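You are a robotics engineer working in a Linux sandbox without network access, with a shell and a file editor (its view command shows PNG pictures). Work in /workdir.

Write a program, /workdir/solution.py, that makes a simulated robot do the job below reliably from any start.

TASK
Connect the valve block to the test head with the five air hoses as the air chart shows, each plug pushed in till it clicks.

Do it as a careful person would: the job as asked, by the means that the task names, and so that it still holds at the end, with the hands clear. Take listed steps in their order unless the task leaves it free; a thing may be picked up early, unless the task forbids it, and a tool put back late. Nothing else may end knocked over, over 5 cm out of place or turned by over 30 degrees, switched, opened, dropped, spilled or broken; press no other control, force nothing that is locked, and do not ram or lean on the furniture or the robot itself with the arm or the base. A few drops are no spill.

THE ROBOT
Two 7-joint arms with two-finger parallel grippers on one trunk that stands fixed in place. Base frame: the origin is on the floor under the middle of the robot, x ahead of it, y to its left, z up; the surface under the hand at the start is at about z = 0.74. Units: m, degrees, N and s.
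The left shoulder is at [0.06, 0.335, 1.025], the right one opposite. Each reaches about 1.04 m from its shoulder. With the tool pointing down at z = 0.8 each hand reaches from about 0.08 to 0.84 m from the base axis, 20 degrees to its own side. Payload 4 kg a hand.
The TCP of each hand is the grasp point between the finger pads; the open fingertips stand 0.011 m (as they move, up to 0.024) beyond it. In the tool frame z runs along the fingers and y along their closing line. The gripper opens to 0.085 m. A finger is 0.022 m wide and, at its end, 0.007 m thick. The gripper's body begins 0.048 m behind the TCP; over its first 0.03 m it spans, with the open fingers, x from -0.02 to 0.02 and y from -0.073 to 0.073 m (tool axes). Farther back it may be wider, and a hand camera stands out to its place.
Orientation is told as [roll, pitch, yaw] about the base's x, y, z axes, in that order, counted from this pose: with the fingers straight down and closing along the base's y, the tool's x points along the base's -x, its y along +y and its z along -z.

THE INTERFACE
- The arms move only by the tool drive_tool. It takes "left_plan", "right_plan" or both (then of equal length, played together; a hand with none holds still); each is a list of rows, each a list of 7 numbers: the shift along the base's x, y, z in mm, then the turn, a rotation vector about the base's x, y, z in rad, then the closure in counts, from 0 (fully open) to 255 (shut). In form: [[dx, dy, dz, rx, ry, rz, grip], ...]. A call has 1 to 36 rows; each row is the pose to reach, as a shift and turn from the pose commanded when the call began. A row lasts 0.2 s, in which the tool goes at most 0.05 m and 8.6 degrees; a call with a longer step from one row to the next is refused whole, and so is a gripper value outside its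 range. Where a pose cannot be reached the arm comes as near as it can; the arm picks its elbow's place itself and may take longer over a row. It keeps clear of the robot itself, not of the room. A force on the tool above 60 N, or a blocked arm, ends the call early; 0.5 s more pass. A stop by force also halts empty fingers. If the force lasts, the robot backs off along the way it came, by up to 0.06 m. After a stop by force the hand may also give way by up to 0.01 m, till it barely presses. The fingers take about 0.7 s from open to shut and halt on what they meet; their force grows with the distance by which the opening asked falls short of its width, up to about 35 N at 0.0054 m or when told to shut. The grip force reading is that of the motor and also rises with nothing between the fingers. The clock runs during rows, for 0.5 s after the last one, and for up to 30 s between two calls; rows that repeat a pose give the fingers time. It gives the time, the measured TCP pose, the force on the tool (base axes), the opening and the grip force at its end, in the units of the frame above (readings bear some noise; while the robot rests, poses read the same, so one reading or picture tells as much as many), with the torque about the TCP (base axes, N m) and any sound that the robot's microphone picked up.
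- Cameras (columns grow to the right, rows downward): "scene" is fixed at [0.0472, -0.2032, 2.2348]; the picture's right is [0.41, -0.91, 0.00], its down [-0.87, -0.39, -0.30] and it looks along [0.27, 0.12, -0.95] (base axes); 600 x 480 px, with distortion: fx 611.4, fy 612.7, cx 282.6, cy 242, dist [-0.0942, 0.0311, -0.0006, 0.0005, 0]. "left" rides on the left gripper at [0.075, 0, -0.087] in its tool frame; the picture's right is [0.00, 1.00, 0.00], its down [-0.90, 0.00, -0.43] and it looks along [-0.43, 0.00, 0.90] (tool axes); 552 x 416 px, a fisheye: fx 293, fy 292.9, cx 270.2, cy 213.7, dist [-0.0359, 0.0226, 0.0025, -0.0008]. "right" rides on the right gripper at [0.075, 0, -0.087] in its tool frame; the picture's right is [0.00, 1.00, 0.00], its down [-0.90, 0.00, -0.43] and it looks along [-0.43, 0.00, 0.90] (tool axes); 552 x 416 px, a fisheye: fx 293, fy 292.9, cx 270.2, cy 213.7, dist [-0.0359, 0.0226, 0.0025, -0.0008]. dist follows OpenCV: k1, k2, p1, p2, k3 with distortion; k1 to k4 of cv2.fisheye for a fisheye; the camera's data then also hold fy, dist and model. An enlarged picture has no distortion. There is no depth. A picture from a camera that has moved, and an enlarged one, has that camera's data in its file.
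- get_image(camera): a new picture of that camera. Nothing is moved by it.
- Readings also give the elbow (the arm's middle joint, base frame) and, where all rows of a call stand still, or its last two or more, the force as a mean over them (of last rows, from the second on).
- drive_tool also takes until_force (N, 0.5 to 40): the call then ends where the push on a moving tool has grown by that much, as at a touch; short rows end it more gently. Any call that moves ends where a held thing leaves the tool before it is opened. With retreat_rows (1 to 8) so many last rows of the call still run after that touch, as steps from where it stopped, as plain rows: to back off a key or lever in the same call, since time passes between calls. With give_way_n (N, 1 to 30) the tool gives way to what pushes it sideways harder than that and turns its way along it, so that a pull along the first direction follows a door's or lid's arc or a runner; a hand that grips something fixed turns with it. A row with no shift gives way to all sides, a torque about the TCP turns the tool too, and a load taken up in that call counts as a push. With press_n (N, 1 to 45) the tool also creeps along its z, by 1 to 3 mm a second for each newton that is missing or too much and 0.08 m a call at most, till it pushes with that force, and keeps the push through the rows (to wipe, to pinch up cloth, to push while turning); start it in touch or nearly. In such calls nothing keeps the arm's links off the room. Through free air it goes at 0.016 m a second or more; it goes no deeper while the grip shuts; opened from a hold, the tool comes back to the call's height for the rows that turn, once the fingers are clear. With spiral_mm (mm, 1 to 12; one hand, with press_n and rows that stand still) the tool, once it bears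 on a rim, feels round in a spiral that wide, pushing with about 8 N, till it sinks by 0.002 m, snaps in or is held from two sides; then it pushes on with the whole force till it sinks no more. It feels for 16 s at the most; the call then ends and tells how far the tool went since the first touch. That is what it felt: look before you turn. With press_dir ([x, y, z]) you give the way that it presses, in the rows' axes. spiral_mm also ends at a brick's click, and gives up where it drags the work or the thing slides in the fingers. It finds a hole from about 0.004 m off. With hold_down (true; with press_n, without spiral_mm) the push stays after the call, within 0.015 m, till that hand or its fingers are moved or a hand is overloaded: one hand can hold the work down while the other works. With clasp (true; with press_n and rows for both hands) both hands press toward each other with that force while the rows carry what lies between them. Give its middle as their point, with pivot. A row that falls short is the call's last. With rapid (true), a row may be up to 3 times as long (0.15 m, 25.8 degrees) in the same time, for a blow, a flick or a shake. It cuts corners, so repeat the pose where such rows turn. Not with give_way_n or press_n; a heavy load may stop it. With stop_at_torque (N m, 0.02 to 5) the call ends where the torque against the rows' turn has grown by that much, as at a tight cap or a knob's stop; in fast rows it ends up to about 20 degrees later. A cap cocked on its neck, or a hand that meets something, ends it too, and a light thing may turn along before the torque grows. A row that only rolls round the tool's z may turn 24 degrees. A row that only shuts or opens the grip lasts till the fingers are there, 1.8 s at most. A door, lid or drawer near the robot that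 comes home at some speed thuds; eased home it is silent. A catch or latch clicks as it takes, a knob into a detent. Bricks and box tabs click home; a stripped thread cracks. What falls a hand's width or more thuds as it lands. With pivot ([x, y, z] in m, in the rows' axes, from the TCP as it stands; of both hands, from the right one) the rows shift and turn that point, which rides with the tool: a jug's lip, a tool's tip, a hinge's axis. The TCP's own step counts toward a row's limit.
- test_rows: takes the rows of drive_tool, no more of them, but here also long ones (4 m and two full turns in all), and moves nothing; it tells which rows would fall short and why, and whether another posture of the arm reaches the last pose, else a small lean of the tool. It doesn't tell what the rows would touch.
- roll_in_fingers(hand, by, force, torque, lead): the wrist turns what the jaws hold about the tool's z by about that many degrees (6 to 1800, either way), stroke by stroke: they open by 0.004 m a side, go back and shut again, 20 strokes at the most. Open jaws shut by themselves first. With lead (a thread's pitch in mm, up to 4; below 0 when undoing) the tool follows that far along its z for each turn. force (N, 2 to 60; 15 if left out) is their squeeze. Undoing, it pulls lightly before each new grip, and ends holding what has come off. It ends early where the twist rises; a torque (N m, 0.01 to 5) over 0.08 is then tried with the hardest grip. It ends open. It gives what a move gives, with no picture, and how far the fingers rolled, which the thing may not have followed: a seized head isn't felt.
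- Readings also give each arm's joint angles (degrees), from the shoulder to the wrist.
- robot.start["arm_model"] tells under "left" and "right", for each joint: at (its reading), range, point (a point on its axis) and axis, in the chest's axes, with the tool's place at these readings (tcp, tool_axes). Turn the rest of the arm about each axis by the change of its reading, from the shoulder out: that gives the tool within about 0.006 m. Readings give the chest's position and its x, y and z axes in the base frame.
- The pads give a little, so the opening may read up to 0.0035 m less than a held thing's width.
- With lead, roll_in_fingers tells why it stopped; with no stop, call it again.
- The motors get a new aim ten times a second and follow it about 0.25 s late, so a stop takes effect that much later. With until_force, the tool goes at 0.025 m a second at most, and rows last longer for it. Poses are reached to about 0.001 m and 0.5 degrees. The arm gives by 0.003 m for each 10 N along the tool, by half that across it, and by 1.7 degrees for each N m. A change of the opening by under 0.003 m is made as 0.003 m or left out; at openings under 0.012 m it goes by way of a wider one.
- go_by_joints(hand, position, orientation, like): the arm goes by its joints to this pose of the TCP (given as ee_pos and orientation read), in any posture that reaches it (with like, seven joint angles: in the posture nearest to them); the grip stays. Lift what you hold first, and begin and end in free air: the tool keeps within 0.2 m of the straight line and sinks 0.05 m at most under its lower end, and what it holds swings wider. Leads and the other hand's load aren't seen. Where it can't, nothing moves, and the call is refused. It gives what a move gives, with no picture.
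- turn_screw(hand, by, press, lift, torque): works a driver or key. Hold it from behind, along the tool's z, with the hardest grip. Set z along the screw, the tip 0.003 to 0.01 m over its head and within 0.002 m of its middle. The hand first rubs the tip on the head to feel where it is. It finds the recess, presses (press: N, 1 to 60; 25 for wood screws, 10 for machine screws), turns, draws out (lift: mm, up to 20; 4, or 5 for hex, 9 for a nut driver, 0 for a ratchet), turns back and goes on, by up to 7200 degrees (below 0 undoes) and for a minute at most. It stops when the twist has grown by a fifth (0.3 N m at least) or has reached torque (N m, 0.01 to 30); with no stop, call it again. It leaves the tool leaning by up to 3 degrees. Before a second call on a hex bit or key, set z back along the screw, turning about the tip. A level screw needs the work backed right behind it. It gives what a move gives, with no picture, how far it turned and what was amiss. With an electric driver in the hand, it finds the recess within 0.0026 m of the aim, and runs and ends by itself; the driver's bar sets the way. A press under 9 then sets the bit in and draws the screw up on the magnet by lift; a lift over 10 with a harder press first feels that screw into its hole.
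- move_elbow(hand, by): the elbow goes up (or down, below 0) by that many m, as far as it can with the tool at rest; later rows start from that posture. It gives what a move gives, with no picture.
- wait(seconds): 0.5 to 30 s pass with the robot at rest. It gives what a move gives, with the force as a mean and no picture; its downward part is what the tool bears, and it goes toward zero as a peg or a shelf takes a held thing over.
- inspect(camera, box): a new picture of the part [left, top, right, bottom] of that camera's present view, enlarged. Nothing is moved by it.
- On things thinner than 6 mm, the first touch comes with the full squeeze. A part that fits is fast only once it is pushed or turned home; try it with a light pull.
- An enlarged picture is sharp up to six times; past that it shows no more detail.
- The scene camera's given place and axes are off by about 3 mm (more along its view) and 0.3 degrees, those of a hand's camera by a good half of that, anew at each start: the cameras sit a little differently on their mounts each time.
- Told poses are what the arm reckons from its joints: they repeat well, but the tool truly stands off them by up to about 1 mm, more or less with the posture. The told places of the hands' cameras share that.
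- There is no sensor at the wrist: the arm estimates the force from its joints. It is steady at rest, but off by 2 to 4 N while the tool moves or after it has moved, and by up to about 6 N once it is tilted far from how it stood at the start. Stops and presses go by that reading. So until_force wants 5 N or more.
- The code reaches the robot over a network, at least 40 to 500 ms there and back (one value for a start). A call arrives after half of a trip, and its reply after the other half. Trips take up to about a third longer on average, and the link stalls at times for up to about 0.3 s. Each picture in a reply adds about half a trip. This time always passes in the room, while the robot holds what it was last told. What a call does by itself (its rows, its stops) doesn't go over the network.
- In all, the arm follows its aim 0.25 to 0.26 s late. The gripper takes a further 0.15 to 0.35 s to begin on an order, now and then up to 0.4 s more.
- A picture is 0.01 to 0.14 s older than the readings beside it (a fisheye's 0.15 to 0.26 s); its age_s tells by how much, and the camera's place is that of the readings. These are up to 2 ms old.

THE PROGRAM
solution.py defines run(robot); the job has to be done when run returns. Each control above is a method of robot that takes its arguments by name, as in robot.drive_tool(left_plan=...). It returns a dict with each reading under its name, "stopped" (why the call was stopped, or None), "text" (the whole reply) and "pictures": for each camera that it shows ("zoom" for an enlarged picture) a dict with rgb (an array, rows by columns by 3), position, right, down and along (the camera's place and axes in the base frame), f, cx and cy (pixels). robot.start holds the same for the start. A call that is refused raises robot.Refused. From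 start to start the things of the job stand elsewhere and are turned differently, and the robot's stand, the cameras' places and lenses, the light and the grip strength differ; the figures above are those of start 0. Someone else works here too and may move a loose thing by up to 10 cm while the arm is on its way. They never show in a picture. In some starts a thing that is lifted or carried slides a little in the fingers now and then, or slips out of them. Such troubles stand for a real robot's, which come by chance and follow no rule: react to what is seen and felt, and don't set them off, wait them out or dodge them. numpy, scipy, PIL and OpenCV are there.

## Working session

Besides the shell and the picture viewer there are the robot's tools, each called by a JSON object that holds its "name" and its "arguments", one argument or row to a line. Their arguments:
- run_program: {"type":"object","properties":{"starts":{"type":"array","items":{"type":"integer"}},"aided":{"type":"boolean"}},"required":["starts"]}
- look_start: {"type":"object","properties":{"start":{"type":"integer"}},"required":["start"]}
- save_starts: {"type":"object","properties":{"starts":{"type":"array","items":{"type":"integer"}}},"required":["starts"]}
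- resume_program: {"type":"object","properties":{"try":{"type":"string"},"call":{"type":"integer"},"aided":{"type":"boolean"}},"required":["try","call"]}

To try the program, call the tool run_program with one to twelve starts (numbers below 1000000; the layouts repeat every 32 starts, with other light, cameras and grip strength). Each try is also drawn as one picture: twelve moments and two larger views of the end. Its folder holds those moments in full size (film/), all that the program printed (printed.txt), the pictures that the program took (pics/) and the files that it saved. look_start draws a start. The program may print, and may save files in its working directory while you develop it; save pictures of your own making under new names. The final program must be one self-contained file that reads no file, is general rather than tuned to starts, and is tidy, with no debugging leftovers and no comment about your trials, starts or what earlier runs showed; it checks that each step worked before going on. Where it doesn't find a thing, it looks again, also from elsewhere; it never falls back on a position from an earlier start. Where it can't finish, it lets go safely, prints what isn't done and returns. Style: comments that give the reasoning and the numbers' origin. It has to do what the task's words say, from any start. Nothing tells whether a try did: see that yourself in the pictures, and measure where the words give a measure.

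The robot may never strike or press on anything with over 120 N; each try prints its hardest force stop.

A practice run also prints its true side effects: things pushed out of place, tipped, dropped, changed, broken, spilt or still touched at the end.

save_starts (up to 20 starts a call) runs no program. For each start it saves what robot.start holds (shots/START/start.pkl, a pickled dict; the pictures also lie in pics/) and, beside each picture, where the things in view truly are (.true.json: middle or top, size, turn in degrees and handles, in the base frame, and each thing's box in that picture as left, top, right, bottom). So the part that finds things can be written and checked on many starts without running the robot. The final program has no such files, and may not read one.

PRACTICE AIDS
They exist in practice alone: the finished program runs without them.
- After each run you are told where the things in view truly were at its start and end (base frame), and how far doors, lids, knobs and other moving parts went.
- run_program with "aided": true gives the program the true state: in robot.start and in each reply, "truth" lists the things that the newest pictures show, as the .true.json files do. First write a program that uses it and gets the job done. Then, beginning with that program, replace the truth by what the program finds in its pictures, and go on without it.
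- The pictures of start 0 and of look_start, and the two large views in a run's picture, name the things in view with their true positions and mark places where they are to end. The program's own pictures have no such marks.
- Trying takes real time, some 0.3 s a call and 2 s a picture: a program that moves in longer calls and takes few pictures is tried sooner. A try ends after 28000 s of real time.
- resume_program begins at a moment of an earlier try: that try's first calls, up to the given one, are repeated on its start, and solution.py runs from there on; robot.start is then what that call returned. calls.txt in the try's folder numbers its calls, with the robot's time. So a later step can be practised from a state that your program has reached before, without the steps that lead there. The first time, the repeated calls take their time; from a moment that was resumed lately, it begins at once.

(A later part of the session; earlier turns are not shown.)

```bash
cd /workdir && cat src/00_doc.py src/10_core.py src/40_plan.py
```

```text
"""Connects the valve block to the test head with five air hoses, as the air chart shows.

The hand cameras measure the two rows of ports and read the chart. Then, round by round, the bench
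is surveyed and one hose is picked up by its two plugs, one in each hand, and each plug is pushed
in until it clicks. A plug that can't be gripped where it lies is first moved aside. Last, all ten
plugs are looked at to see that they are still home. Lengths are in m and in the base frame.
"""
from collections import Counter, defaultdict, namedtuple
from contextlib import suppress
from itertools import permutations

import cv2
import numpy as np
from scipy import ndimage, optimize, sparse
from scipy.sparse import csgraph
from scipy.spatial.transform import Rotation

HANDS = ("left", "right")
SIDE = {"left": 1.0, "right": -1.0}
UP = np.array([0.0, 0.0, 1.0])

# ---- The robot (m), from its description unless said otherwise ----
BENCH_Z = 0.74                                  # first guess; the ports' height refines it
TOOL_DOWN = np.diag([-1.0, 1.0, -1.0])          # tool axes at orientation [0, 0, 0]
MOUNT = np.array([0.075, 0.0, -0.087])          # hand camera in the tool frame
FINGERTIP = 0.0237                              # beyond the TCP when nearly shut
OPEN, SHUT = 0, 255
SHOULDER = np.array([0.06, 0.335, 1.025])       # the left one
WRIST = 0.31                                    # behind the TCP
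NEAREST = 0.242                                 # the folded elbow keeps the wrist 0.234 from the shoulder
# The grey side strip of an open finger pad, measured in the hand cameras' pictures:
# its plane (tool x), the y of its middle, its width and the z of its rear end.
STRIP_X, STRIP_Y, STRIP_WIDTH, STRIP_REAR = 0.011, 0.04676, 0.0052, -0.026

# ---- The parts (m), measured in close pictures ----
PORT_PITCH = 0.036
PORT_HEIGHT = 0.052                             # bore above the bench
COUPLER_LENGTH, COUPLER_RADIUS = 0.018, 0.011
# Along a plug from its tip: steel nipple, steel hex, coloured sleeve, its taper.
NIPPLE_END, HEX_END, SLEEVE_END, PLUG_END = 0.0128, 0.020, 0.040, 0.0464
NIPPLE_RADIUS, SLEEVE_RADIUS, TAPER_RADIUS, HOSE_RADIUS = 0.0036, 0.0078, 0.0047, 0.003
CHAMFER = 0.0011                                # of the nipple's tip
HOSE_LENGTH = 0.527                             # between the plugs
# The pads (22 mm wide) grip the sleeve alone: on the hex's corners a plug swivels and jams.
GRIP_AT = 0.0335
# Hue of each hose (degrees) once the bench's own colour is divided out; white has none.
HUES = {"red": 0.0, "yellow": 44.0, "green": 123.0, "blue": 219.0}
COLOURS = (*HUES, "white")
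# Boxes round each fixture: inward from, inward to, half width, height (from the middle port).
VALVE_BLOCK = [(COUPLER_LENGTH, 0.074, 0.098, 0.108), (COUPLER_LENGTH - 0.004, 0.06, 0.116, 0.008)]
TEST_HEAD = [(COUPLER_LENGTH, 0.042, 0.098, 0.095), (COUPLER_LENGTH - 0.004, 0.05, 0.116, 0.008),
             (0.05, 0.235, 0.128, 0.02), (0.055, 0.235, 0.118, 0.1), (0.06, 0.235, 0.06, 0.225)]


def unit(v):
    return v / (np.linalg.norm(v, axis=-1, keepdims=True) + 1e-12)


def heading(yaw, pitch=0.0):
    """Unit vector at this yaw and this rise above the level (rad)."""
    return np.array([np.cos(yaw) * np.cos(pitch), np.sin(yaw) * np.cos(pitch), np.sin(pitch)])


def ramp(value, low, high):
    return np.clip((value - low) / (high - low), 0.0, 1.0)


def peak_at(values, places):
    """Place of the highest value, refined by a parabola through its neighbours."""
    i = int(np.argmax(values[1:-1])) + 1
    a, b, c = values[i - 1:i + 2]
    return places[i] + np.clip(0.5 * (a - c) / (a - 2 * b + c - 1e-12), -1, 1) * (places[1] - places[0])


def counts(opening):
    """Gripper value for an opening: 85 mm over 255 counts, linear within 0.3 mm."""
    return int(round(255 * (1 - opening / 0.085)))


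# ======================================================================== cameras

class View:
    """A hand camera's picture with its geometry and the pose of the tool that took it."""

    # Camera axes (right, down, along) in the tool frame: it leans by 25.48 degrees.
    LEAN = np.radians(25.48)
    IN_TOOL = np.array([[0, 1, 0], [-np.cos(LEAN), 0, -np.sin(LEAN)], [-np.sin(LEAN), 0, np.cos(LEAN)]])

    def __init__(self, picture, offset=np.zeros(3), mount=MOUNT, balance=np.ones(3)):
        self.rgb = np.asarray(picture["rgb"], np.float32)
        self.mount = mount                              # the camera's place in the tool frame
        self.balance = balance                          # the grey bench's tint in this camera
        u, _, vt = np.linalg.svd(np.array([picture[k] for k in ("right", "down", "along")], float))
        self.axes = u @ vt
        self.tool_axes = self.axes.T @ self.IN_TOOL
        self.tcp = np.asarray(picture["position"], float) - self.tool_axes @ MOUNT - offset
        self.position = self.tcp + self.tool_axes @ mount
        self.focal = np.array([picture["f"], picture.get("fy", picture["f"])])
        self.centre = np.array([picture["cx"], picture["cy"]])
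        self.fisheye = np.asarray(picture["dist"]) if picture.get("model") == "fisheye" else None

    def _bend(self, angle):
        return np.polyval(np.r_[self.fisheye[::-1], 1.0], angle * angle)

    def project(self, points):
        c = (np.asarray(points) - self.position) @ self.axes.T
        if self.fisheye is None:
            return c[..., :2] / np.maximum(c[..., 2:], 1e-6) * self.focal + self.centre
        radius = np.hypot(c[..., 0], c[..., 1]) + 1e-12
        angle = np.arctan2(radius, c[..., 2])
        return c[..., :2] * (angle * self._bend(angle) / radius)[..., None] * self.focal + self.centre

    def rays(self, pixels):
        """Unit rays (base frame) through pixels of an enlarged picture."""
        flat = (np.asarray(pixels, float) - self.centre) / self.focal
        return unit(np.concatenate([flat, np.ones_like(flat[..., :1])], -1)) @ self.axes

    def sample(self, points, image=None):
        """The picture (or an image derived from it) at a 2-d array of points; 0 outside."""
        pixels = self.project(points).astype(np.float32)
        return cv2.remap(self.rgb if image is None else image, pixels[..., 0], pixels[..., 1], cv2.INTER_LINEAR)

    def from_tool(self, points):
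        return np.asarray(points) @ self.tool_axes.T + self.tcp


def measure_mount(view):
    """The camera's true place in the tool frame, from a picture of the open fingers; None if unclear.

    The picture is laid on the plane of the pads' grey side strips. A camera that sits
    nearer to that plane than told shows them further apart; the other two errors shift them.
    """
    ys, zs = np.arange(0.029, 0.060, 0.0001), np.arange(-0.036, -0.004, 0.0001)
    # Across a finger: its black inner face, the grey strip, its black back.
    across = np.arange(-0.009, 0.0046, 0.0001)
    pattern = ndimage.gaussian_filter1d((abs(across) < STRIP_WIDTH / 2).astype(np.float32), 4)
    middles, rears = [], []
    for side in (-1, 1):
        z, y = np.meshgrid(zs, side * ys, indexing="ij")
        grey = view.sample(view.from_tool(np.stack([np.full_like(y, STRIP_X), y, z], -1))).mean(2)
        match = cv2.matchTemplate(np.log(grey[zs > -0.019].mean(0) + 5)[None], pattern[None], cv2.TM_CCOEFF_NORMED)[0]
        if match.max() < 0.8:
            return None
        middle = peak_at(match, ys - across[0])
        along = ndimage.gaussian_filter1d(grey[:, abs(ys - middle) < 0.0017].mean(1), 4, order=1)
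        middles.append(side * middle)
        rears.append(peak_at(along[zs < -0.018], zs))
    scale = (middles[1] - middles[0]) / (2 * STRIP_Y)
    mount = [STRIP_X, 0, STRIP_REAR] - ([STRIP_X, np.mean(middles), np.mean(rears)] - view.mount) / scale
    plausible = abs(rears[0] - rears[1]) < 0.002 and np.linalg.norm(mount - MOUNT) < 0.009
    return mount if plausible else None


# ======================================================================== where the hands may grip

GRIP_OPENING = 0.024                            # 4 mm to spare on each side of a sleeve
HOSE_OPENING = 0.017
MOST_LEAN = np.radians(13)                      # with more, the upper pad misses a sleeve's middle
PAD_HALF, FINGER_THICKNESS = 0.011, 0.007
# The nearly shut gripper in slices: height above the fingertips, reach toward the plug's tip,
# reach toward the hose (where the camera stands out), half width.
SLICES = [(0.0, 0.011, 0.011, 0.019), (0.03, 0.011, 0.011, 0.021), (0.041, 0.02, 0.02, 0.033),
          (0.051, 0.02, 0.02, 0.043), (0.072, 0.02, 0.02, 0.06), (0.093, 0.02, 0.02, 0.066),
          (0.099, -0.055, 0.098, 0.023), (0.112, 0.038, 0.038, 0.04), (0.16, 0.047, 0.1, 0.05),
          (0.22, 0.05, 0.05, 0.05)]
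GRIPPER = np.array([[a, b, height] for height, ahead, behind, half in SLICES
                    for a in (ahead, -behind) for b in (-half, 0.0, half)])
# The bench that is free for laying plugs down, from the middle between the two rows of ports.
FRONT_EDGE, FRONT_LIMIT, SIDE_LIMIT = -0.31, -0.285, 0.56


def placed(shape, points, yaws):
    """A shape given as (ahead, leftward[, up]), set at each of the points with each one's yaw."""
    flat = np.multiply.outer(np.exp(1j * np.asarray(yaws)), shape[:, 0] + 1j * shape[:, 1])
    up = shape[:, 2] if shape.shape[1] > 2 else 0.0
    return np.asarray(points)[..., None, :] + np.stack([flat.real, flat.imag, 0 * flat.real + up], -1)


def fixture_gap(rows, seated, points):
    """Distance of points from the fixtures, their couplers and the seated plugs."""
    gap = np.inf
    for hand, row in rows.items():
        local = row.local(points)
        boxes = [(near, far, 0.0, half, -PORT_HEIGHT, top - PORT_HEIGHT) for near, far, half, top in row.boxes]
        boxes += [(0.0, COUPLER_LENGTH, 0.0, 2 * PORT_PITCH + COUPLER_RADIUS, -COUPLER_RADIUS, COUPLER_RADIUS)]
        boxes += [(-0.045, 0.0, (2 - port) * PORT_PITCH, SLEEVE_RADIUS, -SLEEVE_RADIUS, SLEEVE_RADIUS)
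                  for side, port in seated if side == hand]
        for near, far, aside, half, low, high in boxes:
            outside = np.maximum([near, aside - half, low] - local, local - [far, aside + half, high])
            gap = np.minimum(gap, np.linalg.norm(np.maximum(outside, 0), axis=-1))
    return gap


def wrist_room(hand, points, yaws, lean):
    """How far the wrist stays outside the elbow's limit with the fingertips at these points."""
    up = placed(np.array([[0.0, -np.sin(lean), np.cos(lean)]]), np.zeros(3), yaws)[..., 0, :]
    return np.linalg.norm(points + (FINGERTIP + WRIST) * up - SHOULDER * [1, SIDE[hand], 1], axis=-1) - NEAREST


def outward(hand, yaws):
    """Degrees by which that wrist must turn outward to get to these yaws; it has -20 to 284."""
    return np.degrees(SIDE[hand] * Arms.wrist_yaw(hand, yaws))


def least_lean(hand, point, yaw):
    """The roll about a plug's axis that lets the hand reach it close to its shoulder; None if none does."""
    leans = sorted(np.linspace(-MOST_LEAN, MOST_LEAN, 27), key=abs)
    return next((lean for lean in leans if wrist_room(hand, point, yaw, lean) > 0), None)


def way_in(view, plug, colours, rows, seated):
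    """How the fingers get to a plug that is seen from straight above, among hoses of these colours.

    None if they can come down open; else the nearest offset at which they pass when shut.
    """
    rgb = cv2.GaussianBlur(view.rgb, (0, 0), 1.5) / view.balance
    maps = colour_maps(rgb, np.median(rgb, (0, 1)))
    hoses = sum((maps[colour] for colour in colours), np.zeros(rgb.shape[:2], np.float32))

    def blocked(offsets, half_width):
        shape = grid(np.linspace(-PAD_HALF - 0.002, PAD_HALF + 0.002, 9), np.linspace(-half_width, half_width, 13))
        points = placed(shape, plug.point + offsets, np.full(len(offsets), plug.yaw))
        ahead = points[..., :1] - rows["left"].middle[0]
        return (view.sample(points + hanging_height(ahead) * UP, hoses) > 0.5).mean(-1)

    if blocked(np.zeros((1, 3)), GRIP_OPENING / 2 + FINGER_THICKNESS)[0] < 0.02:
        return None
    offsets = grid(*[np.arange(-0.033, 0.034, 0.003)] * 2, [0.0])
    gaps = fixture_gap(rows, seated, placed(GRIPPER, plug.point + offsets + 0.01 * UP, np.full(len(offsets), plug.yaw)))
    costs = np.linalg.norm(offsets, axis=-1) + blocked(offsets, FINGER_THICKNESS + 0.003) + (gaps.min(-1) < 0.003)
    return offsets[costs.argmin()]


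def hanging_curve(first, second):
    """About where a hose lies once it joins these two ports: a Bezier loop of its length."""
    t = np.linspace(0, 1, 150)[:, None]
    a, b = (port - [PLUG_END - NIPPLE_END, 0, 0] for port in (first, second))

    def loop(depth):
        return a + (b - a) * t * t * (3 - 2 * t) - 3 * t * (1 - t) * [depth, 0, 0]

    return loop(min(np.arange(0.05, 0.35, 0.005), key=lambda d: abs(arc_lengths(loop(d))[-1] - HOSE_LENGTH)))


# ======================================================================== how a hose follows a hand

# A hose with its plugs is taken as a springy chain that rubs on the bench; places are x + iy.
# Its stiffness (m^2) and friction (per m, and where it touches another hose), in units of a plug's
# friction, match the shapes that such a hose takes when it is dragged.
LINKS, STIFFNESS, HOSE_FRICTION, CROSSING_FRICTION = 14, 0.03, 6.0, 0.4
RAISED = 0.15                                   # this much on each side of a lifting hand rubs less
GUIDED = 10.0                                   # among connected hoses it slides along, but hardly sideways
MOST_BEND = np.radians(40)                      # from link to link; a much sharper bend leaves a kink
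LOW_LIFT, HIGH_LIFT = 0.025, 0.065              # over loose hoses, and over connected ones
END = {"left": 0, "right": -1}


def flat(points):
    return np.asarray(points)[..., 0] + 1j * np.asarray(points)[..., 1]


def settle(chains, friction, fenced, held=(), places=None):
    """Where the chains come to rest when their held nodes go to these places.

    It is the least sum of bending energy and friction work, found by reweighted least squares.
    """
    lengths, aims = abs(np.diff(chains)), chains.copy()
    aims[:, held] = places
    ways = np.exp(1j * np.angle(np.gradient(chains, axis=-1)))[..., None]
    sideways = np.where(fenced, GUIDED, 1.0)[..., None]

    def effort(slides):
        return (slides / ways).real + 1j * sideways * (slides / ways).imag

    state = np.column_stack([chains[:, 0].real, chains[:, 0].imag, np.unwrap(np.angle(np.diff(chains)))])
    bends = np.diff(np.eye(LINKS + 2)[2:], axis=0)
    spring, behind = STIFFNESS / lengths.mean() * bends.T @ bends, np.tri(LINKS + 1, LINKS, -1)
    for creep in (0.01, 0.004, 0.002, 0.001, 0.0005, None):
        links = lengths * np.exp(1j * state[:, 2:])
        nodes = flat(state)[:, None] + links @ behind.T
        if creep is None:
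            return nodes
        slides = effort((nodes - aims)[..., None])
        weights = friction[:, None] / np.maximum(abs(slides), creep)
        weights[:, held] = 1e5
        slopes = effort(np.concatenate([np.broadcast_to([1, 1j], (*nodes.shape, 2)), 1j * links[:, None] * behind], -1))
< truncated lines 287-433 >
...and how far each goes in to give it slack.

        A slack hose would bow out on the bench and sweep its neighbours along, so it is lifted high
        and almost taut; but less high under couplers or seated plugs.
        """
        offsets = self.chains[colour] - flat(self.bench.middle)
        nearest = -offsets.real[abs(offsets.imag) < 0.24].max(initial=-1.0)
        height = np.interp(nearest, [0.04, 0.15] if self.seated else [0.005, 0.02], [0.03, 0.085])
        # Connected hoses across it may hold its middle down; then each half needs an S-bend's extra length.
        held_down = tugged and self.fenced(self.chains[colour]).any()
        return height, max(0.006, held_down * 0.6 * height ** 2 / (0.4 * HOSE_LENGTH))

    # ---- the order of connecting ----

    def costs_of(self, colour, chains, travel):
        """With this hose lying as each of the chains (after a hand's travel): the trouble if it is
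        connected before each loose hose, and if after it. Its own place holds what no order helps."""
        k = self.loose.index(colour)
        before, after = np.zeros((2, len(chains), len(self.loose)))
        others = [(j, other) for j, other in enumerate(self.loose) if j != k]
        # A hose is mapped to 1 mm; the forecast for a moved one is rougher, the further it goes.
        doubt = 0.007 + 0.08 * travel if np.any(travel) else 0.001
        for hand in self.plugs[colour]:
            places, yaws, own, loops, rooms = self.plug_rooms(colour, hand, chains)
            # The further a plug lies toward a fixture, inside the loops or over the bench's edge,
            # the more moves it takes to get it out.
            offset = places - flat(self.bench.middle)
            depth = np.max([np.clip(np.minimum(offset.real + 0.07, 0.29 - abs(offset.imag)), 0, 0.1),
                            self.fenced(places) * (offset.real - FRONT_LIMIT), FRONT_EDGE - offset.real], 0)
            before[:, k] += lacking(np.minimum(own, loops), doubt) * (1 + 4 * depth)
            for other in self.connected:
                before[:, k] += 0.15 * lacking(self.loop_gap(other, places), doubt)
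            for j, other in others:
                before[:, j] += 0.8 * lacking(rooms[other], doubt)
                # Loops hang within 15 mm of their forecast, and the fingers need 15 more.
                after[:, j] += 0.7 * lacking(self.loop_gap(other, places) - 0.025, doubt + 0.015)
        after[:, k] = before[:, k]
        # Points 5 mm apart along the hose and its plugs, with its radius there.
        shares = np.linspace(-0.75, LINKS + 0.75, 125)
        link = np.clip(shares.astype(int), 0, LINKS - 1)
        line = chains[:, link] + (shares - link) * np.diff(chains)[:, link]
        radius = np.where(abs(shares - LINKS / 2) > LINKS / 2 - 0.3, SLEEVE_RADIUS, HOSE_RADIUS)
        for j, other in others:
            # A hose that is drawn from under another one takes that along; all else equal, far ones go first.
            nearer = self.chains[other].real.mean() - chains.real.mean(-1)
            before[:, j] += 0.4 * self.under[colour, other] + 0.3 * np.maximum(nearer, 0)
            after[:, j] += 0.4 * self.under[other, colour] + 0.3 * np.maximum(-nearer, 0)
            for hand in self.plugs[other]:
                place, yaw, _, _, rooms = self.plug_rooms(other, hand, self.chains[other][None])
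                before[:, j] += 0.7 * lacking(self.loop_gap(colour, place) - 0.025, 0.016)
                local = (line - place) * np.exp(-1j * yaw)
                room = np.maximum(abs(local.real) - PAD_HALF, abs(local.imag) - GRIP_OPENING / 2 - FINGER_THICKNESS)
                room = (room - radius).min(-1) - 0.001 if np.any(travel) else rooms[colour]
                after[:, j] += 0.8 * lacking(room, doubt)
        return before, after

    def troubles(self, costs):
        """The trouble of each order, given the costs of each hose going before each other one."""
        turn = np.argsort(self.orders)
        return np.einsum("...ab,oab->...o", costs, turn[:, :, None] <= turn[:, None])

    def next_hose(self, setbacks):
        """The hose that is best connected now; None if none can be taken."""
        troubles = self.troubles(self.costs)
        ready = [(troubles[self.orders[:, 0] == k].min() + 0.15 * setbacks[colour] + len(self.plugs[colour]), colour)
                 for k, colour in enumerate(self.loose) if self.can_take(colour)]
        return min(ready)[1] if ready else None

    # ---- moving a hose aside ----

    def grips(self, colour, tried):
        """The best place to grip each link of this hose. Earlier grips ('tried') count against it."""
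        chain, curve = self.chains[colour], flat(self.hoses[colour].curve)
        options = [(flat(plug.point), plug.yaw, GRIP_OPENING) for plug in self.plugs[colour].values() if plug]
        # Behind a seated plug the hose is still so high in the air that the map misplaces it.
        seats = [chain[END[hand]] for hand in HANDS if hand not in self.plugs[colour]]
        options += [(curve[i], np.angle(curve[i + 4] - curve[i - 4]), HOSE_OPENING) for i in range(6, len(curve) - 6, 2)
                    if all(abs(curve[i] - seat) > 0.14 for seat in seats)
                    and curve[i].real > self.bench.middle[0] + FRONT_EDGE]
        best = {}
        for place, along, opening in options:
            link, point = int(abs(chain[1:] + chain[:-1] - 2 * place).argmin()), self.on_bench(place)
            hand = HANDS[2 * link >= LINKS]
            room = self.finger_room(self.free[colour], place, along, opening)
            # Fingers that stand on a neighbour still reach a plug, but not a thin hose.
            cost = (0.15 * ramp(room, 0.004, 0.0) + (60 if opening == GRIP_OPENING else 300) * max(-room, 0)
                    + 0.6 * (self.finger_room(self.hanging_room, place, along, opening) < 0)
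                    + 0.5 * (self.bench.maps[colour][self.bench.cell(point)] < 0.5)
                    + sum(0.3 if abs(place - other) < 0.02 else 0.1 for other in tried))
            for yaw in sorted((along, along + np.pi), key=lambda y: abs(outward(hand, y) - 90)):
                lean = least_lean(hand, point, yaw)
                if lean is None or (lean and opening == HOSE_OPENING) or abs(outward(hand, yaw) - 132) > 152:
                    continue
                if self.body_room(place, yaw) > 0 and (link not in best or cost < best[link].cost):
                    best[link] = Grip(cost, hand, point, yaw, lean, opening)
        return best

    def swept(self, colour, chains, place):
        """The area (m^2) through which this hose, lifted at that place, would push other hoses."""
        now, area = self.chains[colour], np.zeros(len(chains))
        for other in self.loose:
            if other != colour and not self.under[other, colour]:   # it rides over those below it
                (start,), (nearest,) = beside(now[None], self.chains[other])
                pushed = -beside(chains, self.chains[other])[0] * np.sign(start) + 2 * HOSE_RADIUS
                low = 1.0 if self.under[colour, other] else ramp(abs(now[nearest] - place), 0.03, RAISED)
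                area += np.nansum(np.maximum(pushed, 0) * low, -1) * HOSE_LENGTH / LINKS
        return area

    def forecast(self, colour, link, place, moves, turns, caught):
        """How the hose lies when it is held by that link at each step of these moves, and once let go there."""
        now, held = self.chains[colour], [link, link + 1]
        friction = np.r_[1.0, np.full(LINKS - 1, HOSE_FRICTION * HOSE_LENGTH / LINKS), 1.0]
        friction += CROSSING_FRICTION * (self.free[colour][self.bench.cell(self.on_bench(now))] < 0.009)
        for hand in set(HANDS) - set(self.plugs[colour]):
            friction[[END[hand], END[hand] + int(SIDE[hand])]] = 1000.0
        lifted = friction * np.clip(abs(now - place) / RAISED, 0.05, 1.0) ** 2
        trailing = np.where(np.arange(LINKS + 1) <= link, "left" in caught, "right" in caught)
        chains, outcomes = [np.tile(now, (moves.shape[1], 1))], []
        for move, turn in zip(moves, turns):
            places = (place + move)[:, None] + np.outer(np.exp(1j * turn), now[held] - place)
            chains.append(settle(chains[-1], lifted, trailing & self.fenced(chains[-1]), held, places))
            outcomes.append(settle(chains[-1], friction, trailing & self.fenced(chains[-1])))
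        return np.array(chains[1:]), np.array(outcomes)

    def bumps(self, colour, place, outcomes):
        """The risk from a dragged plug, which shoves what it runs into or is turned aside by it."""
        now, risk = self.chains[colour], np.zeros(outcomes.shape[:2])
        for end in (END[hand] for hand in self.plugs[colour]):
            if abs(now[end] - place) > 0.05:
                path = np.concatenate([np.full((1, risk.shape[1]), now[end]), outcomes[..., end]])
                tips = self.on_bench(path - np.diff(path, axis=0, prepend=path[:1]) / 2)
                for other in self.rooms.keys() - {colour}:
                    near = self.rooms[other][self.bench.cell(tips)] < 0.01
                    risk += (0.1 if self.under[other, colour] else 0.25) * np.maximum.accumulate(near[1:] & ~near[:-1])
                risk += 0.25 * np.maximum.accumulate(fixture_gap(self.rows, self.seated, tips[1:] + 0.005 * UP) < 0.015)
        return risk

    def springs(self, colour, link, held, hands):
        """The risk that these plugs roll, so that a bowed hose springs straight toward the bench's edge.

        It may go over, or knock a hose off that lies there.
        """
        chains = np.concatenate([np.broadcast_to(self.chains[colour], held[:1].shape), held]) - self.bench.middle[0]
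        lying, straight = (c.real[..., [END[hand] for hand in hands]] for c in (chains, sprung(chains, link)))
        # A hose's own wiggles make for 4 cm of seeming bow.
        risk = ramp(lying - straight, 0.04, 0.12) * ramp(straight, FRONT_EDGE + 0.14, FRONT_EDGE + 0.05)
        return 0.6 * np.maximum.accumulate(risk.max(-1, initial=0.0))[1:]

    def shifts(self, colour, link, grip, caution):
        """Tries straight moves from this grip in steps of 2 cm, and returns the best as a Shift."""
        now, curve, hand, place = self.chains[colour], self.hoses[colour].curve, grip.hand, flat(grip.point)
        bearings = np.radians([0, 15, 30, 55, 90, 125, 150, 165])
        # A plug that hangs over the edge has to be swung right round in one go, or it slides back.
        overboard = now.real.min() < self.bench.middle[0] + FRONT_EDGE
        rates = np.radians([-12, -8, 8, 12] if overboard else [-4, 0, 4])
        bearings, rates = grid(grip.yaw + np.r_[bearings, bearings + np.pi], rates).T
        steps = np.arange(1, 12)[:, None]
        moves, turns = 0.02 * steps * np.exp(1j * bearings), steps * rates
        caught = [side for side in self.plugs[colour]
                  if self.fenced(now[END[side]]) and abs(now[END[side]] - place) > 0.01]
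        held, outcomes = self.forecast(colour, link, place, moves, turns, caught)

        points = self.on_bench(place + moves)
        allowed = ((self.body_room(place + moves, grip.yaw + turns) > -0.001)
                   & (wrist_room(hand, points, grip.yaw + turns, grip.lean) > -0.002)
                   & (abs(outward(hand, grip.yaw) + SIDE[hand] * np.degrees(turns) - 132) < 152)
                   & (SIDE[hand] * (points - self.bench.middle)[..., 1] > -0.2))
        # Fingers that cross a connected hose drag it along and pull its plug out, unless they pass above it.
        clearance = np.clip(self.hanging_room[self.bench.cell(grip.point)] - 0.003, 0.012, 0.022)
        high = np.logical_or.accumulate(self.hanging_room[self.bench.cell(points)] < clearance)
        if caught:
            # A plug among the loops comes out only the way it went in: drawn back by its hose.
            behind = {"left": now[max(link - 2, 0)], "right": now[min(link + 3, LINKS)]}
            allowed &= np.any([np.cos(bearings - np.angle(place - behind[side])) > 0.75 for side in caught], 0)
        elif np.any((abs(flat(curve) - place) < RAISED) & (self.bench.maps[colour][self.bench.cell(curve)] < 0.3)):
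            allowed &= ~high                            # it would lift the hose that covers it
        for side in HANDS:
            end, links = END[side], link if side == "left" else link - LINKS
            if side in caught:
                # Once it comes free it springs straight, which must not fling it over the edge.
                allowed &= ((sprung(held, link)[..., end].real - self.bench.middle[0] > -0.24)
                            | (outcomes[..., end].real - self.bench.middle[0] > -0.16))
            elif side not in self.plugs[colour]:
                tether = max(abs(links) * HOSE_LENGTH / LINKS - 0.04, abs(place - now[end]))    # to a seated plug
                allowed &= abs(place + moves - now[end]) < tether
        allowed &= sharpest(held) < max(MOST_BEND, sharpest(now) + 0.1)
        offsets, start = outcomes - flat(self.bench.middle), now - flat(self.bench.middle)
        allowed &= np.all((offsets.real > np.minimum(FRONT_LIMIT, start.real - 0.005))
                          & (abs(offsets.imag) < np.maximum(SIDE_LIMIT, abs(start.imag) + 0.005)), -1)
        allowed = np.logical_and.accumulate(allowed)
        if not allowed.any():
            return None
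        risks = (0.6 * abs(moves) + 0.15 * high + self.bumps(colour, place, outcomes)
                 + self.springs(colour, link, held, self.plugs[colour].keys() - caught))[allowed]
        moves, turns, high, outcomes = moves[allowed], turns[allowed], high[allowed], outcomes[allowed]
        risks += 150 * self.swept(colour, outcomes, place)
        k, costs = self.loose.index(colour), np.tile(self.costs, (len(moves), 1, 1))
        costs[:, k], costs[:, :, k] = self.costs_of(colour, outcomes, abs(moves))
        gains = self.troubles(self.costs).min() - self.troubles(costs).min(-1) - grip.cost - caution * risks
        best = gains.argmax()
        return Shift(gains[best], colour, grip, self.on_bench(moves[best]) * [1, 1, 0], turns[best],
                     HIGH_LIFT if high[best] else LOW_LIFT)

    def best_shift(self, tried, caution=1.0):
        """The Shift that lessens the trouble most for its risk; None if nothing can be moved."""
        # Only hoses that have a part in the best order's trouble are worth moving.
        turn = np.argsort(self.orders[self.troubles(self.costs).argmin()])
        costs = self.costs * (turn[:, None] <= turn)
        parts = np.maximum(costs.max(0), costs.max(1))
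        shifts = [self.shifts(colour, link, grip, caution) for colour, part in zip(self.loose, parts) if part > 0.25
                  for link, grip in self.grips(colour, tried[colour]).items()]
        return max(filter(None, shifts), key=lambda shift: shift.gain, default=None)
```

```bash
cd /workdir && sed -n 125,290p src/40_plan.py
```

```text
    bends = np.diff(np.eye(LINKS + 2)[2:], axis=0)
    spring, behind = STIFFNESS / lengths.mean() * bends.T @ bends, np.tri(LINKS + 1, LINKS, -1)
    for creep in (0.01, 0.004, 0.002, 0.001, 0.0005, None):
        links = lengths * np.exp(1j * state[:, 2:])
        nodes = flat(state)[:, None] + links @ behind.T
        if creep is None:
            return nodes
        slides = effort((nodes - aims)[..., None])
        weights = friction[:, None] / np.maximum(abs(slides), creep)
        weights[:, held] = 1e5
        slopes = effort(np.concatenate([np.broadcast_to([1, 1j], (*nodes.shape, 2)), 1j * links[:, None] * behind], -1))
        weighted = (slopes.conj() * weights).transpose(0, 2, 1)
        pull = (weighted @ slides).real + (state @ spring)[..., None]
        state = state - np.linalg.solve((weighted @ slopes).real + spring, pull)[..., 0]


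def sprung(chains, link):
    """The chains lying straight on from that link."""
    return chains[..., [link]] + (np.arange(LINKS + 1) - link) * np.diff(chains)[..., [link]]


def sharpest(chains):
    return abs(np.diff(np.unwrap(np.angle(np.diff(chains))))).max(-1)


def beside(chains, points):
    """For each chain and point: the signed distance (NaN beyond the ends), and the nearest node."""
    nearest = abs(points[:, None] - chains[:, None]).argmin(-1)
    way = np.take_along_axis(np.gradient(chains, axis=-1), nearest, -1)
    local = (points - np.take_along_axis(chains, nearest, -1)) / way * abs(way)
    beyond = ((nearest == 0) & (local.real < -0.03)) | ((nearest == LINKS) & (local.real > 0.03))
    return np.where(beyond, np.nan, local.imag), nearest


# ======================================================================== what to do next

Grip = namedtuple("Grip", "cost hand point yaw lean opening")
Shift = namedtuple("Shift", "gain colour grip move turn lift")


def lacking(room, doubt):
    """How likely (0 to 1) there is no room, when it is known to within this doubt."""
    return ramp(room, doubt, -0.5 * doubt)


class Layout:
    """One survey of the bench, what is in the way there, and what would clear it.

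    A connected hose hangs as a loop that fences in what lies under it, so plugs that are hard to
    get at are best moved before that. The measure is 'trouble': about 1 for each plug that can't
    be taken at its turn, in the best order of connecting.
    """

    def __init__(self, bench, rows, chart, seated):
        self.bench, self.rows, self.seated = bench, rows, seated
        self.floor = bench.z - 0.006
        self.loops, self.hoses, self.plugs, self.chains, self.unseen, self.connected = {}, {}, {}, {}, [], []
        for colour, ports in chart.items():
            places = {hand: rows[hand].ports[ports[hand]] for hand in HANDS}
            self.loops[colour] = hanging_curve(*places.values())
            fixed = {hand: place for hand, place in places.items() if (hand, ports[hand]) in seated}
            if len(fixed) == 2:
                self.connected.append(colour)
            elif hose := bench.trace(colour, *fixed.values()):
                self.add(hose, fixed)
            else:
                self.unseen.append(colour)
        self.loose = list(self.hoses)
        self.rooms = {colour: self.distances(bench.maps[colour] > 0.5) for colour in self.loose}
        self.hanging_room = self.distances(bench.hanging | (sum(bench.maps[c] for c in self.unseen) > 0.5))
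        self.free = {colour: np.min([self.hanging_room, *(self.rooms[c] for c in self.loose if c != colour)], 0)
                     for colour in self.loose}
        self.clutter_room = self.distances(bench.clutter)
        self.fence = np.maximum.accumulate(bench.hanging, 0)        # all between the loops and the ports
        self.under = {(a, b): a != b and bench.lies_under(self.hoses[a], self.hoses[b])
                      for a in self.loose for b in self.loose}
        self.orders = np.array(list(permutations(range(len(self.loose)))))
        self.costs = np.zeros((len(self.loose),) * 2)
        for k, colour in enumerate(self.loose):
            self.costs[k], self.costs[:, k] = (c[0] for c in self.costs_of(colour, self.chains[colour][None], 0.0))

    def add(self, hose, fixed):
        """Notes a traced hose, whose seated end (if any) is its last, from its left end to its right."""
        if "left" in fixed or (not fixed and hose.curve[-1, 1] > hose.curve[0, 1]):
            hose = Hose(hose.colour, hose.curve[::-1], hose.plugs[::-1])
        plugs = {hand: hose.plugs[END[hand]] for hand in HANDS if hand not in fixed}
        ends = {hand: flat(place) - (GRIP_AT - NIPPLE_END) for hand, place in fixed.items()}
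        hidden = max(HOSE_LENGTH - arc_lengths(hose.curve)[-1], 0) / max(list(plugs.values()).count(None), 1)
        for hand, plug in plugs.items():
            # A hidden plug lies straight on from where its hose is last seen.
            curve = hose.curve[::int(SIDE[hand])]
            beyond = curve[0] + (hidden + PLUG_END - GRIP_AT) * unit(curve[0] - curve[10])
            ends[hand] = flat(plug.point if plug else beyond)
        line = np.r_[ends["left"], flat(hose.curve), ends["right"]]
        run = np.r_[0, np.cumsum(abs(np.diff(line)))]
        self.chains[hose.colour] = np.interp(np.linspace(0, run[-1], LINKS + 1), run, line)
        self.hoses[hose.colour], self.plugs[hose.colour] = hose, plugs

    # ---- room for the hands ----

    def distances(self, taken):
        """Each cell's distance from those that are taken, or from the map's far edge."""
        return ndimage.distance_transform_edt(np.pad(~taken[:-1], ((0, 1), (0, 0)))) * self.bench.STEP

    def on_bench(self, places):
        return np.stack([np.real(places), np.imag(places), np.full(np.shape(places), self.floor)], -1)

    def fenced(self, places):
        return self.fence[self.bench.cell(self.on_bench(places))]

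    def finger_room(self, distances, places, yaws, opening=GRIP_OPENING):
        """Least distance (by that map) from where the fingers come down and close, less a millimetre."""
        inner = SLEEVE_RADIUS if opening == GRIP_OPENING else HOSE_RADIUS
        across = np.linspace(inner + 0.002, opening / 2 + FINGER_THICKNESS, 4)
        shape = grid(np.linspace(-PAD_HALF, PAD_HALF, 5), np.r_[-across, across])
        distances = distances[self.bench.cell(placed(shape, self.on_bench(places), yaws))]
        # Below zero it counts how much of the footprint is taken, to tell bad from worse.
        return distances.min(-1) - 0.001 - 0.01 * np.mean(distances == 0, -1)

    def body_room(self, places, yaws):
        """Least distance, less 4 mm, of the gripper from fixtures and other bulky things."""
        points = self.on_bench(places)
        gap = fixture_gap(self.rows, self.seated, placed(GRIPPER, points, yaws)).min(-1)
        behind = self.bench.middle[0] + 0.02 - points[..., 0]       # chart and bin stand behind the ports
        return np.minimum(np.minimum(gap, behind), self.clutter_room[self.bench.cell(points)] - 0.05) - 0.004

    def loop_gap(self, colour, places):
        """How far places lie outside the loop that this hose makes once connected; below 0 inside."""
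        loop = flat(self.loops[colour][::4])
        nearest = loop[abs(places[..., None] - loop).argmin(-1)]
        return np.copysign(abs(places - nearest), ((places - nearest) / (nearest - loop.mean())).real)

    def plug_rooms(self, colour, hand, chains):
        """For that plug with its hose lying as these chains: its places and yaws, the room that the
        fixtures and the arm's limits leave, that from the loops, and that from each loose hose."""
        end, plug = END[hand], self.plugs[colour][hand]
        places, now = chains[:, end], self.chains[colour]
        yaws = np.angle(places - chains[:, end + int(SIDE[hand])])
        if plug:
            yaws += plug.yaw - np.angle(now[end] - now[end + int(SIDE[hand])])
        points = self.on_bench(places)
        rooms = [self.body_room(places, yaws), places.real - self.bench.middle[0] - FRONT_EDGE,
                 np.maximum(*(wrist_room(hand, points, yaws, lean) for lean in (-MOST_LEAN, MOST_LEAN))),
                 0.001 * (110 - abs(outward(hand, yaws) - 90))]
        if plug is None:
            rooms.append(abs(places - now[end]) - 0.04)
        if len(self.plugs[colour]) == 2:                            # both hands work at once
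            rooms.append((chains[:, 0] - chains[:, -1]).imag - 0.27)
        others = {other: self.finger_room(self.rooms[other], places, yaws) for other in self.loose if other != colour}
        return places, yaws, np.min(rooms, 0), self.finger_room(self.hanging_room, places, yaws), others

    def can_take(self, colour, among_loops=False):
        """Whether this hose's loose plugs can be gripped as they lie: cleanly, or by parting the loops."""
        rooms = [self.plug_rooms(colour, hand, self.chains[colour][None])[2:] for hand in self.plugs[colour]]
        return all(min([own, *others.values()]) > 0 and (among_loops or loops > 0) for own, loops, others in rooms)

    def lift(self, colour, tugged):
        """How far this hose's plugs go up where they lie, and how far each goes in to give it slack.

        A slack hose would bow out on the bench and sweep its neighbours along, so it is lifted high
        and almost taut; but less high under couplers or seated plugs.
        """
        offsets = self.chains[colour] - flat(self.bench.middle)
        nearest = -offsets.real[abs(offsets.imag) < 0.24].max(initial=-1.0)
        height = np.interp(nearest, [0.04, 0.15] if self.seated else [0.005, 0.02], [0.03, 0.085])
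        # Connected hoses across it may hold its middle down; then each half needs an S-bend's extra length.
```

```bash
cd /workdir && sed -n 1,290p src/60_job.py
```

```text
# ======================================================================== the job

class Job:
    # A posture from which each wrist has its full outward turn, with the elbows up and out.
    POSTURE = {"left": [5, 20, -32, 80, 10, 82, 143], "right": [-35, 26, -68, 85, 24, 85, 147]}
    TRAVEL = 0.15               # TCP above the bench: the fingertips clear the valves by 18 mm
    CARRY = 0.11                # with a plug: they clear the seated ones by 26 mm
    MOST_PITCH = np.radians(11)     # leaning further over a port, the gripper would touch the fixture
    CLEAR = 0.2                 # a held plug's fit scores 0.3 to 0.5 where its tip shows, else below 0.15
    MAX_ROUNDS = 60

    def __init__(self, robot):
        self.arms = Arms(robot)
        self.rows, self.middle, self.chart = None, None, None
        self.floor = {hand: BENCH_Z for hand in HANDS}  # as each arm reckons it
        self.seated = set()                             # (hand, port) of the plugs that have clicked
        self.checked = False                            # whether all ten were then seen to be home
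        self.carried = {}                               # hand: the poses it went through with a plug
        self.attempts, self.pressed = Counter(), Counter()
        self.tried = defaultdict(list)                  # colour: where its hose was gripped to be moved
        self.shifts = 0                                 # since the last hose was connected
        self.tugged = False                             # whether a pull has stopped a carry since then
        self.blind = 0                                  # surveys in a row that showed no loose hose
        self.reached_for = set()                        # hoses that were tried in vain as they lie among loops

    # ---- finding the fixtures and reading the chart ----

    def unwind(self):
        """Brings an arm that has wound itself up back into the known posture, well above the work."""
        arms = self.arms
        # The last joint only follows the tool's yaw.
        wound = [hand for hand in HANDS
                 if abs(np.subtract(arms.reading[hand + "_joint angles"], self.POSTURE[hand])[:6]).max() > 70]
        homes = {hand: [0.42, SIDE[hand] * 0.24 - 0.06, 1.14] for hand in HANDS}
        for hand in wound:
            note("unwind", hand, arms.reading[hand + "_joint angles"])
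            # It may run into a joint's end on the way, less so with the wrist in the middle of its turn.
            for yaw in (0.0, np.pi / 2):
                with suppress(Setback):
                    arms.move({side: [Pose(home, SIDE[side] * yaw)] for side, home in homes.items()})
                if arms.pose(hand).position[2] > BENCH_Z + 0.28:
                    break
            else:
                raise Setback(f"the {hand} arm can't rise clear of the work")
            arms.call("go_by_joints", hand=hand, position=homes[hand], orientation=[0, 0, 0], like=self.POSTURE[hand])
        return bool(wound)

    def calibrate(self):
        """Measures where each hand's camera truly sits, and its colour cast."""
        arms = self.arms
        for hand in HANDS:
            view = arms.view(hand, arms.robot.start["pictures"][hand])
            tint = np.median(view.rgb[60:200, 150:400], (0, 1))     # mostly bench, above the fingers
            arms.balance[hand] = tint / tint.mean()
            mount = measure_mount(view)
            for x in (0.3, 0.38, 0.46):                             # with something else behind the fingers
                if mount is None:
                    arms.move({side: [Pose([x, SIDE[side] * 0.3, 1.05])] for side in HANDS})
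                    mount = measure_mount(arms.look(hand))
            if mount is not None:                                   # else the told place has to do
                arms.mount[hand] = mount

    def find_fixtures(self):
        """Rough places of the two rows of ports; each hand serves the one on its side."""
        found = []
        for x, spread, pitch in ((0.44, 0.17, -15), (0.5, 0.25, -20), (0.36, 0.12, -25), (0.56, 0.33, -10)):
            self.arms.move({hand: [Pose([x, SIDE[hand] * spread - 0.06, 1.1], 0, np.radians(pitch))] for hand in HANDS})
            found += [f for hand in HANDS for f in find_rows(self.arms.look(hand)) if f[0] > 0.15]
            rows = [row for _, row in sorted(found, key=lambda f: -f[0])]
            others = [row for row in rows if abs(row.middle[1] - rows[0].middle[1]) > 5 * PORT_PITCH]
            if others:
                return dict(zip(HANDS, sorted([rows[0], others[0]], key=lambda row: -row.middle[1])))
        raise Setback("the valve block and the test head were not both found")

    def measure_ports(self, rough):
        """Each hand measures its row from close by, so that its arm's own errors cancel.

        Returns the lettering at the ports. The tool leans back to keep the fingers out of the way.
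        """
        arms = self.arms
        views, rows = {hand: [] for hand in HANDS}, {}
        for back, aside, up, pitch in ((0.05, 0, 0.098, -35), (0.03, 0, 0.083, -10), (0.07, 0.02, 0.09, -30),
                                       (0.04, -0.02, 0.1, -20)):
            arms.move({hand: [Pose(row.middle - back * row.inward + aside * row.leftward + up * UP, row.yaw,
                                   np.radians(pitch))] for hand, row in rough.items()})
            for hand, row in rough.items():
                if rows.get(hand) is None:
                    views[hand].append(arms.look_at(hand, row.middle + 0.009 * row.inward + 0.012 * UP, (140, 60)))
                    rows[hand] = fit_row(row, views[hand])
            if None not in rows.values():
                break
        else:
            raise Setback("the ports could not be measured")
        for hand, row in rows.items():
            face = views[hand][0].sample((row.ports[:4] + row.ports[1:])[None] / 2 + COUPLER_LENGTH * row.inward)
            is_blue = np.median(face[..., 2] / face[..., 0]) > 1.35
            row.boxes = TEST_HEAD if is_blue else VALVE_BLOCK
        self.rows = rows
        self.middle = np.mean([row.middle for row in rows.values()], 0)
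        self.floor = {hand: row.middle[2] - PORT_HEIGHT for hand, row in rows.items()}
        return {hand: port_labels(rows[hand], views[hand][0]) for hand in HANDS}

    def find_chart(self, labels):
        """Looks for the chart behind the fixtures, from several places if need be."""
        arms = self.arms
        self.go_to_survey()
        for hand, aside, up in (("left", 0.26, 0.36), ("left", 0.16, 0.42), ("left", 0.38, 0.36),
                                ("right", -0.2, 0.38), ("left", 0.26, 0.46), ("right", -0.36, 0.38)):
            place = [self.middle[0] - 0.07, self.middle[1] + aside, self.floor[hand] + up]
            arms.move({hand: [Pose(place, 0, np.radians(-40))]})
            bars = find_bars(arms.look(hand))
            if bars is not None:
                low, high = np.vstack(bars).min(0), np.vstack(bars).max(0)
                # The labels stand out by half a bar's length on each side.
                self.chart = read_chart(arms.enlarge(hand, (low + high) / 2, 1.1 * (high - low).max()), labels)
                if self.chart:
                    return
        raise Setback("the air chart could not be read")

    # ---- surveying ----

    def height(self, hand, above):
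        return self.floor[hand] + above

    def rise(self, hands=HANDS):
        """Takes these hands straight up to where they can travel."""
        poses = {hand: self.arms.pose(hand) for hand in hands}
        low = {hand: [pose.at_height(self.height(hand, self.TRAVEL))] for hand, pose in poses.items()
               if pose.position[2] < self.height(hand, self.TRAVEL - 0.005)}
        if low:
            self.arms.move(low)

    def go_to_survey(self, shift=(0.0, 0.0)):
        """From here the two cameras see the bench from its front edge to the ports."""
        self.rise()
        self.arms.grip = {hand: OPEN for hand in HANDS}
        paths = {hand: [Pose([self.middle[0] - 0.15 + shift[0], self.middle[1] + SIDE[hand] * (0.23 + shift[1]),
                              self.height(hand, 0.3)])] for hand in HANDS}
        self.arms.move(paths)
        if self.unwind():
            self.arms.move(paths)

    def survey(self):
        """The present Layout; where a plug doesn't show, more pictures are taken from elsewhere."""
        views = []
        for shift in ((0.0, 0.0), (0.07, -0.12), (-0.05, 0.14)):
            self.go_to_survey(shift)
            views += [self.arms.look(hand) for hand in HANDS]
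            bench = BenchMap(views, self.rows, self.middle[2] - PORT_HEIGHT, self.seated, self.connected())
            layout = Layout(bench, self.rows, self.chart, self.seated)
            if not layout.unseen and all(None not in plugs.values() for plugs in layout.plugs.values()):
                break
        return layout

    # ---- gripping ----

    def grip_pose(self, hand, point, yaw, opening):
        """The pose that grips what lies at this point, with the fingertips just off the bench."""
        foot = point * [1, 1, 0] + self.height(hand, 0.0) * UP
        lean = least_lean(hand, foot, yaw) or 0.0
        # A hose is so thin that the fingertips must all but touch the bench.
        gap = max(0.0015 if opening == GRIP_OPENING else 0.0002, (opening / 2 + FINGER_THICKNESS) * abs(lean))
        axis = Pose(foot + SLEEVE_RADIUS * UP, self.arms.wrist_yaw(hand, yaw), 0.0, lean)
        return axis.backed(FINGERTIP + gap - SLEEVE_RADIUS)

    def approach(self, poses):
        """Takes the working hands to these poses from above, and an idle one out of their way."""
        paths = {}
        for hand in HANDS:
            idle = Pose([self.middle[0] - 0.17, self.middle[1] + SIDE[hand] * 0.45, self.height(hand, 0.3)])
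            goal = poses.get(hand, idle)
            paths[hand] = [goal.at_height(max(goal.position[2], self.height(hand, self.TRAVEL + 0.05))), goal]
        self.arms.move(paths)

    def look_at_plugs(self, colour, plugs):
        """Measures each plug from where the hand will come, so that its height doesn't matter.

        Returns the plugs, and the ways in for those that have connected hoses above them.
        """
        poses = {}
        for hand, plug in plugs.items():
            pose = self.grip_pose(hand, plug.point, plug.yaw, GRIP_OPENING).backed(0.125).moved(MOUNT[0] * plug.axis)
            bulk = placed(GRIPPER, -FINGERTIP * UP, plug.yaw)
            while fixture_gap(self.rows, self.seated, pose.position + bulk).min() < 0.012:
                pose = pose.backed(0.02)
            poses[hand] = pose
        self.approach(poses)
        found, ways = {}, {}
        for hand, plug in plugs.items():
            guess = Plug([*plug.point[:2], self.height(hand, SLEEVE_RADIUS)], plug.yaw)
            view = self.arms.look_at(hand, guess.at(0.027), 60)
            found[hand] = fit_lying_plug([view], colour, guess)
            way = way_in(view, found[hand], self.connected(), self.rows, self.seated)
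            note("lying", colour, hand, 1000 * (found[hand].point - guess.point), found[hand].score, None if way is None else 1000 * way)
            if way is not None:
                ways[hand] = way
            if found[hand].score < (0.3 if hand in ways else 0.6):
                raise Setback(f"the {colour} plug no longer lies where it was seen")
        return found, ways

    def take(self, colour, poses, opening, ways=None):
        """Lowers the hands into these poses and shuts them. Returns the poses they grip in."""
        arms, on_plug, ways = self.arms, opening == GRIP_OPENING, ways or {}
        arms.grip.update({hand: SHUT if hand in ways else counts(opening) for hand in poses})
        paths, in_a_heap = {}, []
        for hand, pose in poses.items():
            entry = pose.moved(ways.get(hand, 0.0))
            above = entry.backed(self.height(hand, self.TRAVEL) - pose.position[2])
            paths[hand] = [above.at_height(max(arms.pose(hand).position[2], above.position[2])), above,
                           entry.backed(0.06 if hand in ways else 0.025)]
        arms.move(paths, step=0.025)
        for hand, pose in poses.items():
            if hand in ways:
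                # Just above the plug the fingers are below the hanging hoses, and push those aside.
                below = pose.backed(0.017)
                arms.move({hand: [below.moved(ways[hand]), below]}, step=0.005, until_force=10)
                arms.set_grip({hand: counts(opening)})
            try:
                arms.move({hand: [pose]}, step=0.005, until_force=10)
            except Setback:
                # Fingers that stand on one or two other hoses still reach what lies on top of those.
                short = arms.pose(hand).position[2] - pose.position[2]
                if short > 0.015:
                    raise
                if short > 0.002:
                    in_a_heap.append(hand)
                    arms.move({hand: [arms.pose(hand).moved(0.001 * UP)]})
        arms.set_grip({hand: SHUT for hand in poses})
        low, high = (0.0135, 0.0172) if on_plug else (0.0015, 0.008)
        for hand in poses:
            if not low < arms.width(hand) < high:
                raise Setback(f"the {hand} fingers shut on {1000 * arms.width(hand):.1f} mm")
        for hand in in_a_heap:
            if not on_plug and held_colour(arms.look_at(hand, arms.pose(hand).position - 0.015 * UP, 75)) != colour:
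                raise Setback(f"the {hand} fingers shut on another hose than the {colour} one")
        return {hand: arms.pose(hand) for hand in poses}

    def let_go(self, hands):
        """Opens just enough to clear a sleeve and not the neighbours, and rises."""
        self.arms.set_grip({hand: counts(GRIP_OPENING) for hand in hands})
        for hand in hands:
            self.carried.pop(hand, None)
        self.rise(hands)

    def carry(self, paths):
        """Moves what is held, gently enough to stop before a caught hose unlatches a plug (11 N)."""
        try:
            self.arms.move(paths, step=0.02, until_force=8)
        except Setback as trouble:
            self.tugged |= "force" in str(trouble)
            for hand, path in paths.items():
                now = self.arms.pose(hand).position
                self.carried[hand] += path[:int(np.argmin([np.linalg.norm(p.position - now) for p in path]))]
            raise
        for hand, path in paths.items():
            self.carried[hand] += path

    def free_hands(self):
        """After a setback: lays down what is held, back along the way it came, and rises."""
        held = {hand: path[::-1] for hand, path in self.carried.items() if self.arms.width(hand) > 0.0015}
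        try:
            if len(held) < 2:
                self.let_go([hand for hand in HANDS if hand not in held])
            if held:
                legs = max(len(path) for path in held.values())
                self.arms.move({hand: path[:1] * (legs - len(path)) + path for hand, path in held.items()},
                               step=0.02, until_force=12)
        finally:
            if held:
                self.let_go(list(held))

    # ---- moving a plug aside, and connecting a hose ----

    def shift(self, shift):
        """Moves a hose a little, lifted over its neighbours, so that the plugs can be gripped cleanly."""
        grip, hand = shift.grip, shift.grip.hand
        self.shifts += 1
        self.reached_for.discard(shift.colour)
        self.tried[shift.colour].append(flat(grip.point))
        pose = self.grip_pose(hand, grip.point, grip.yaw, grip.opening)
        self.approach({hand: pose.backed(0.125)})
        start = self.take(shift.colour, {hand: pose}, grip.opening)[hand]
        goal = Pose(start.position + shift.move, *(start.angles + [shift.turn, 0, 0]))
        # It is laid down from a hose's thickness up, in case another one lies there.
        self.carried[hand] = [start.moved(0.004 * UP)]
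        self.carry({hand: [start.moved(shift.lift * UP), goal.moved(shift.lift * UP)]})
        del self.carried[hand]
        self.arms.move({hand: [goal.moved(0.005 * UP)]}, until_force=8)
```

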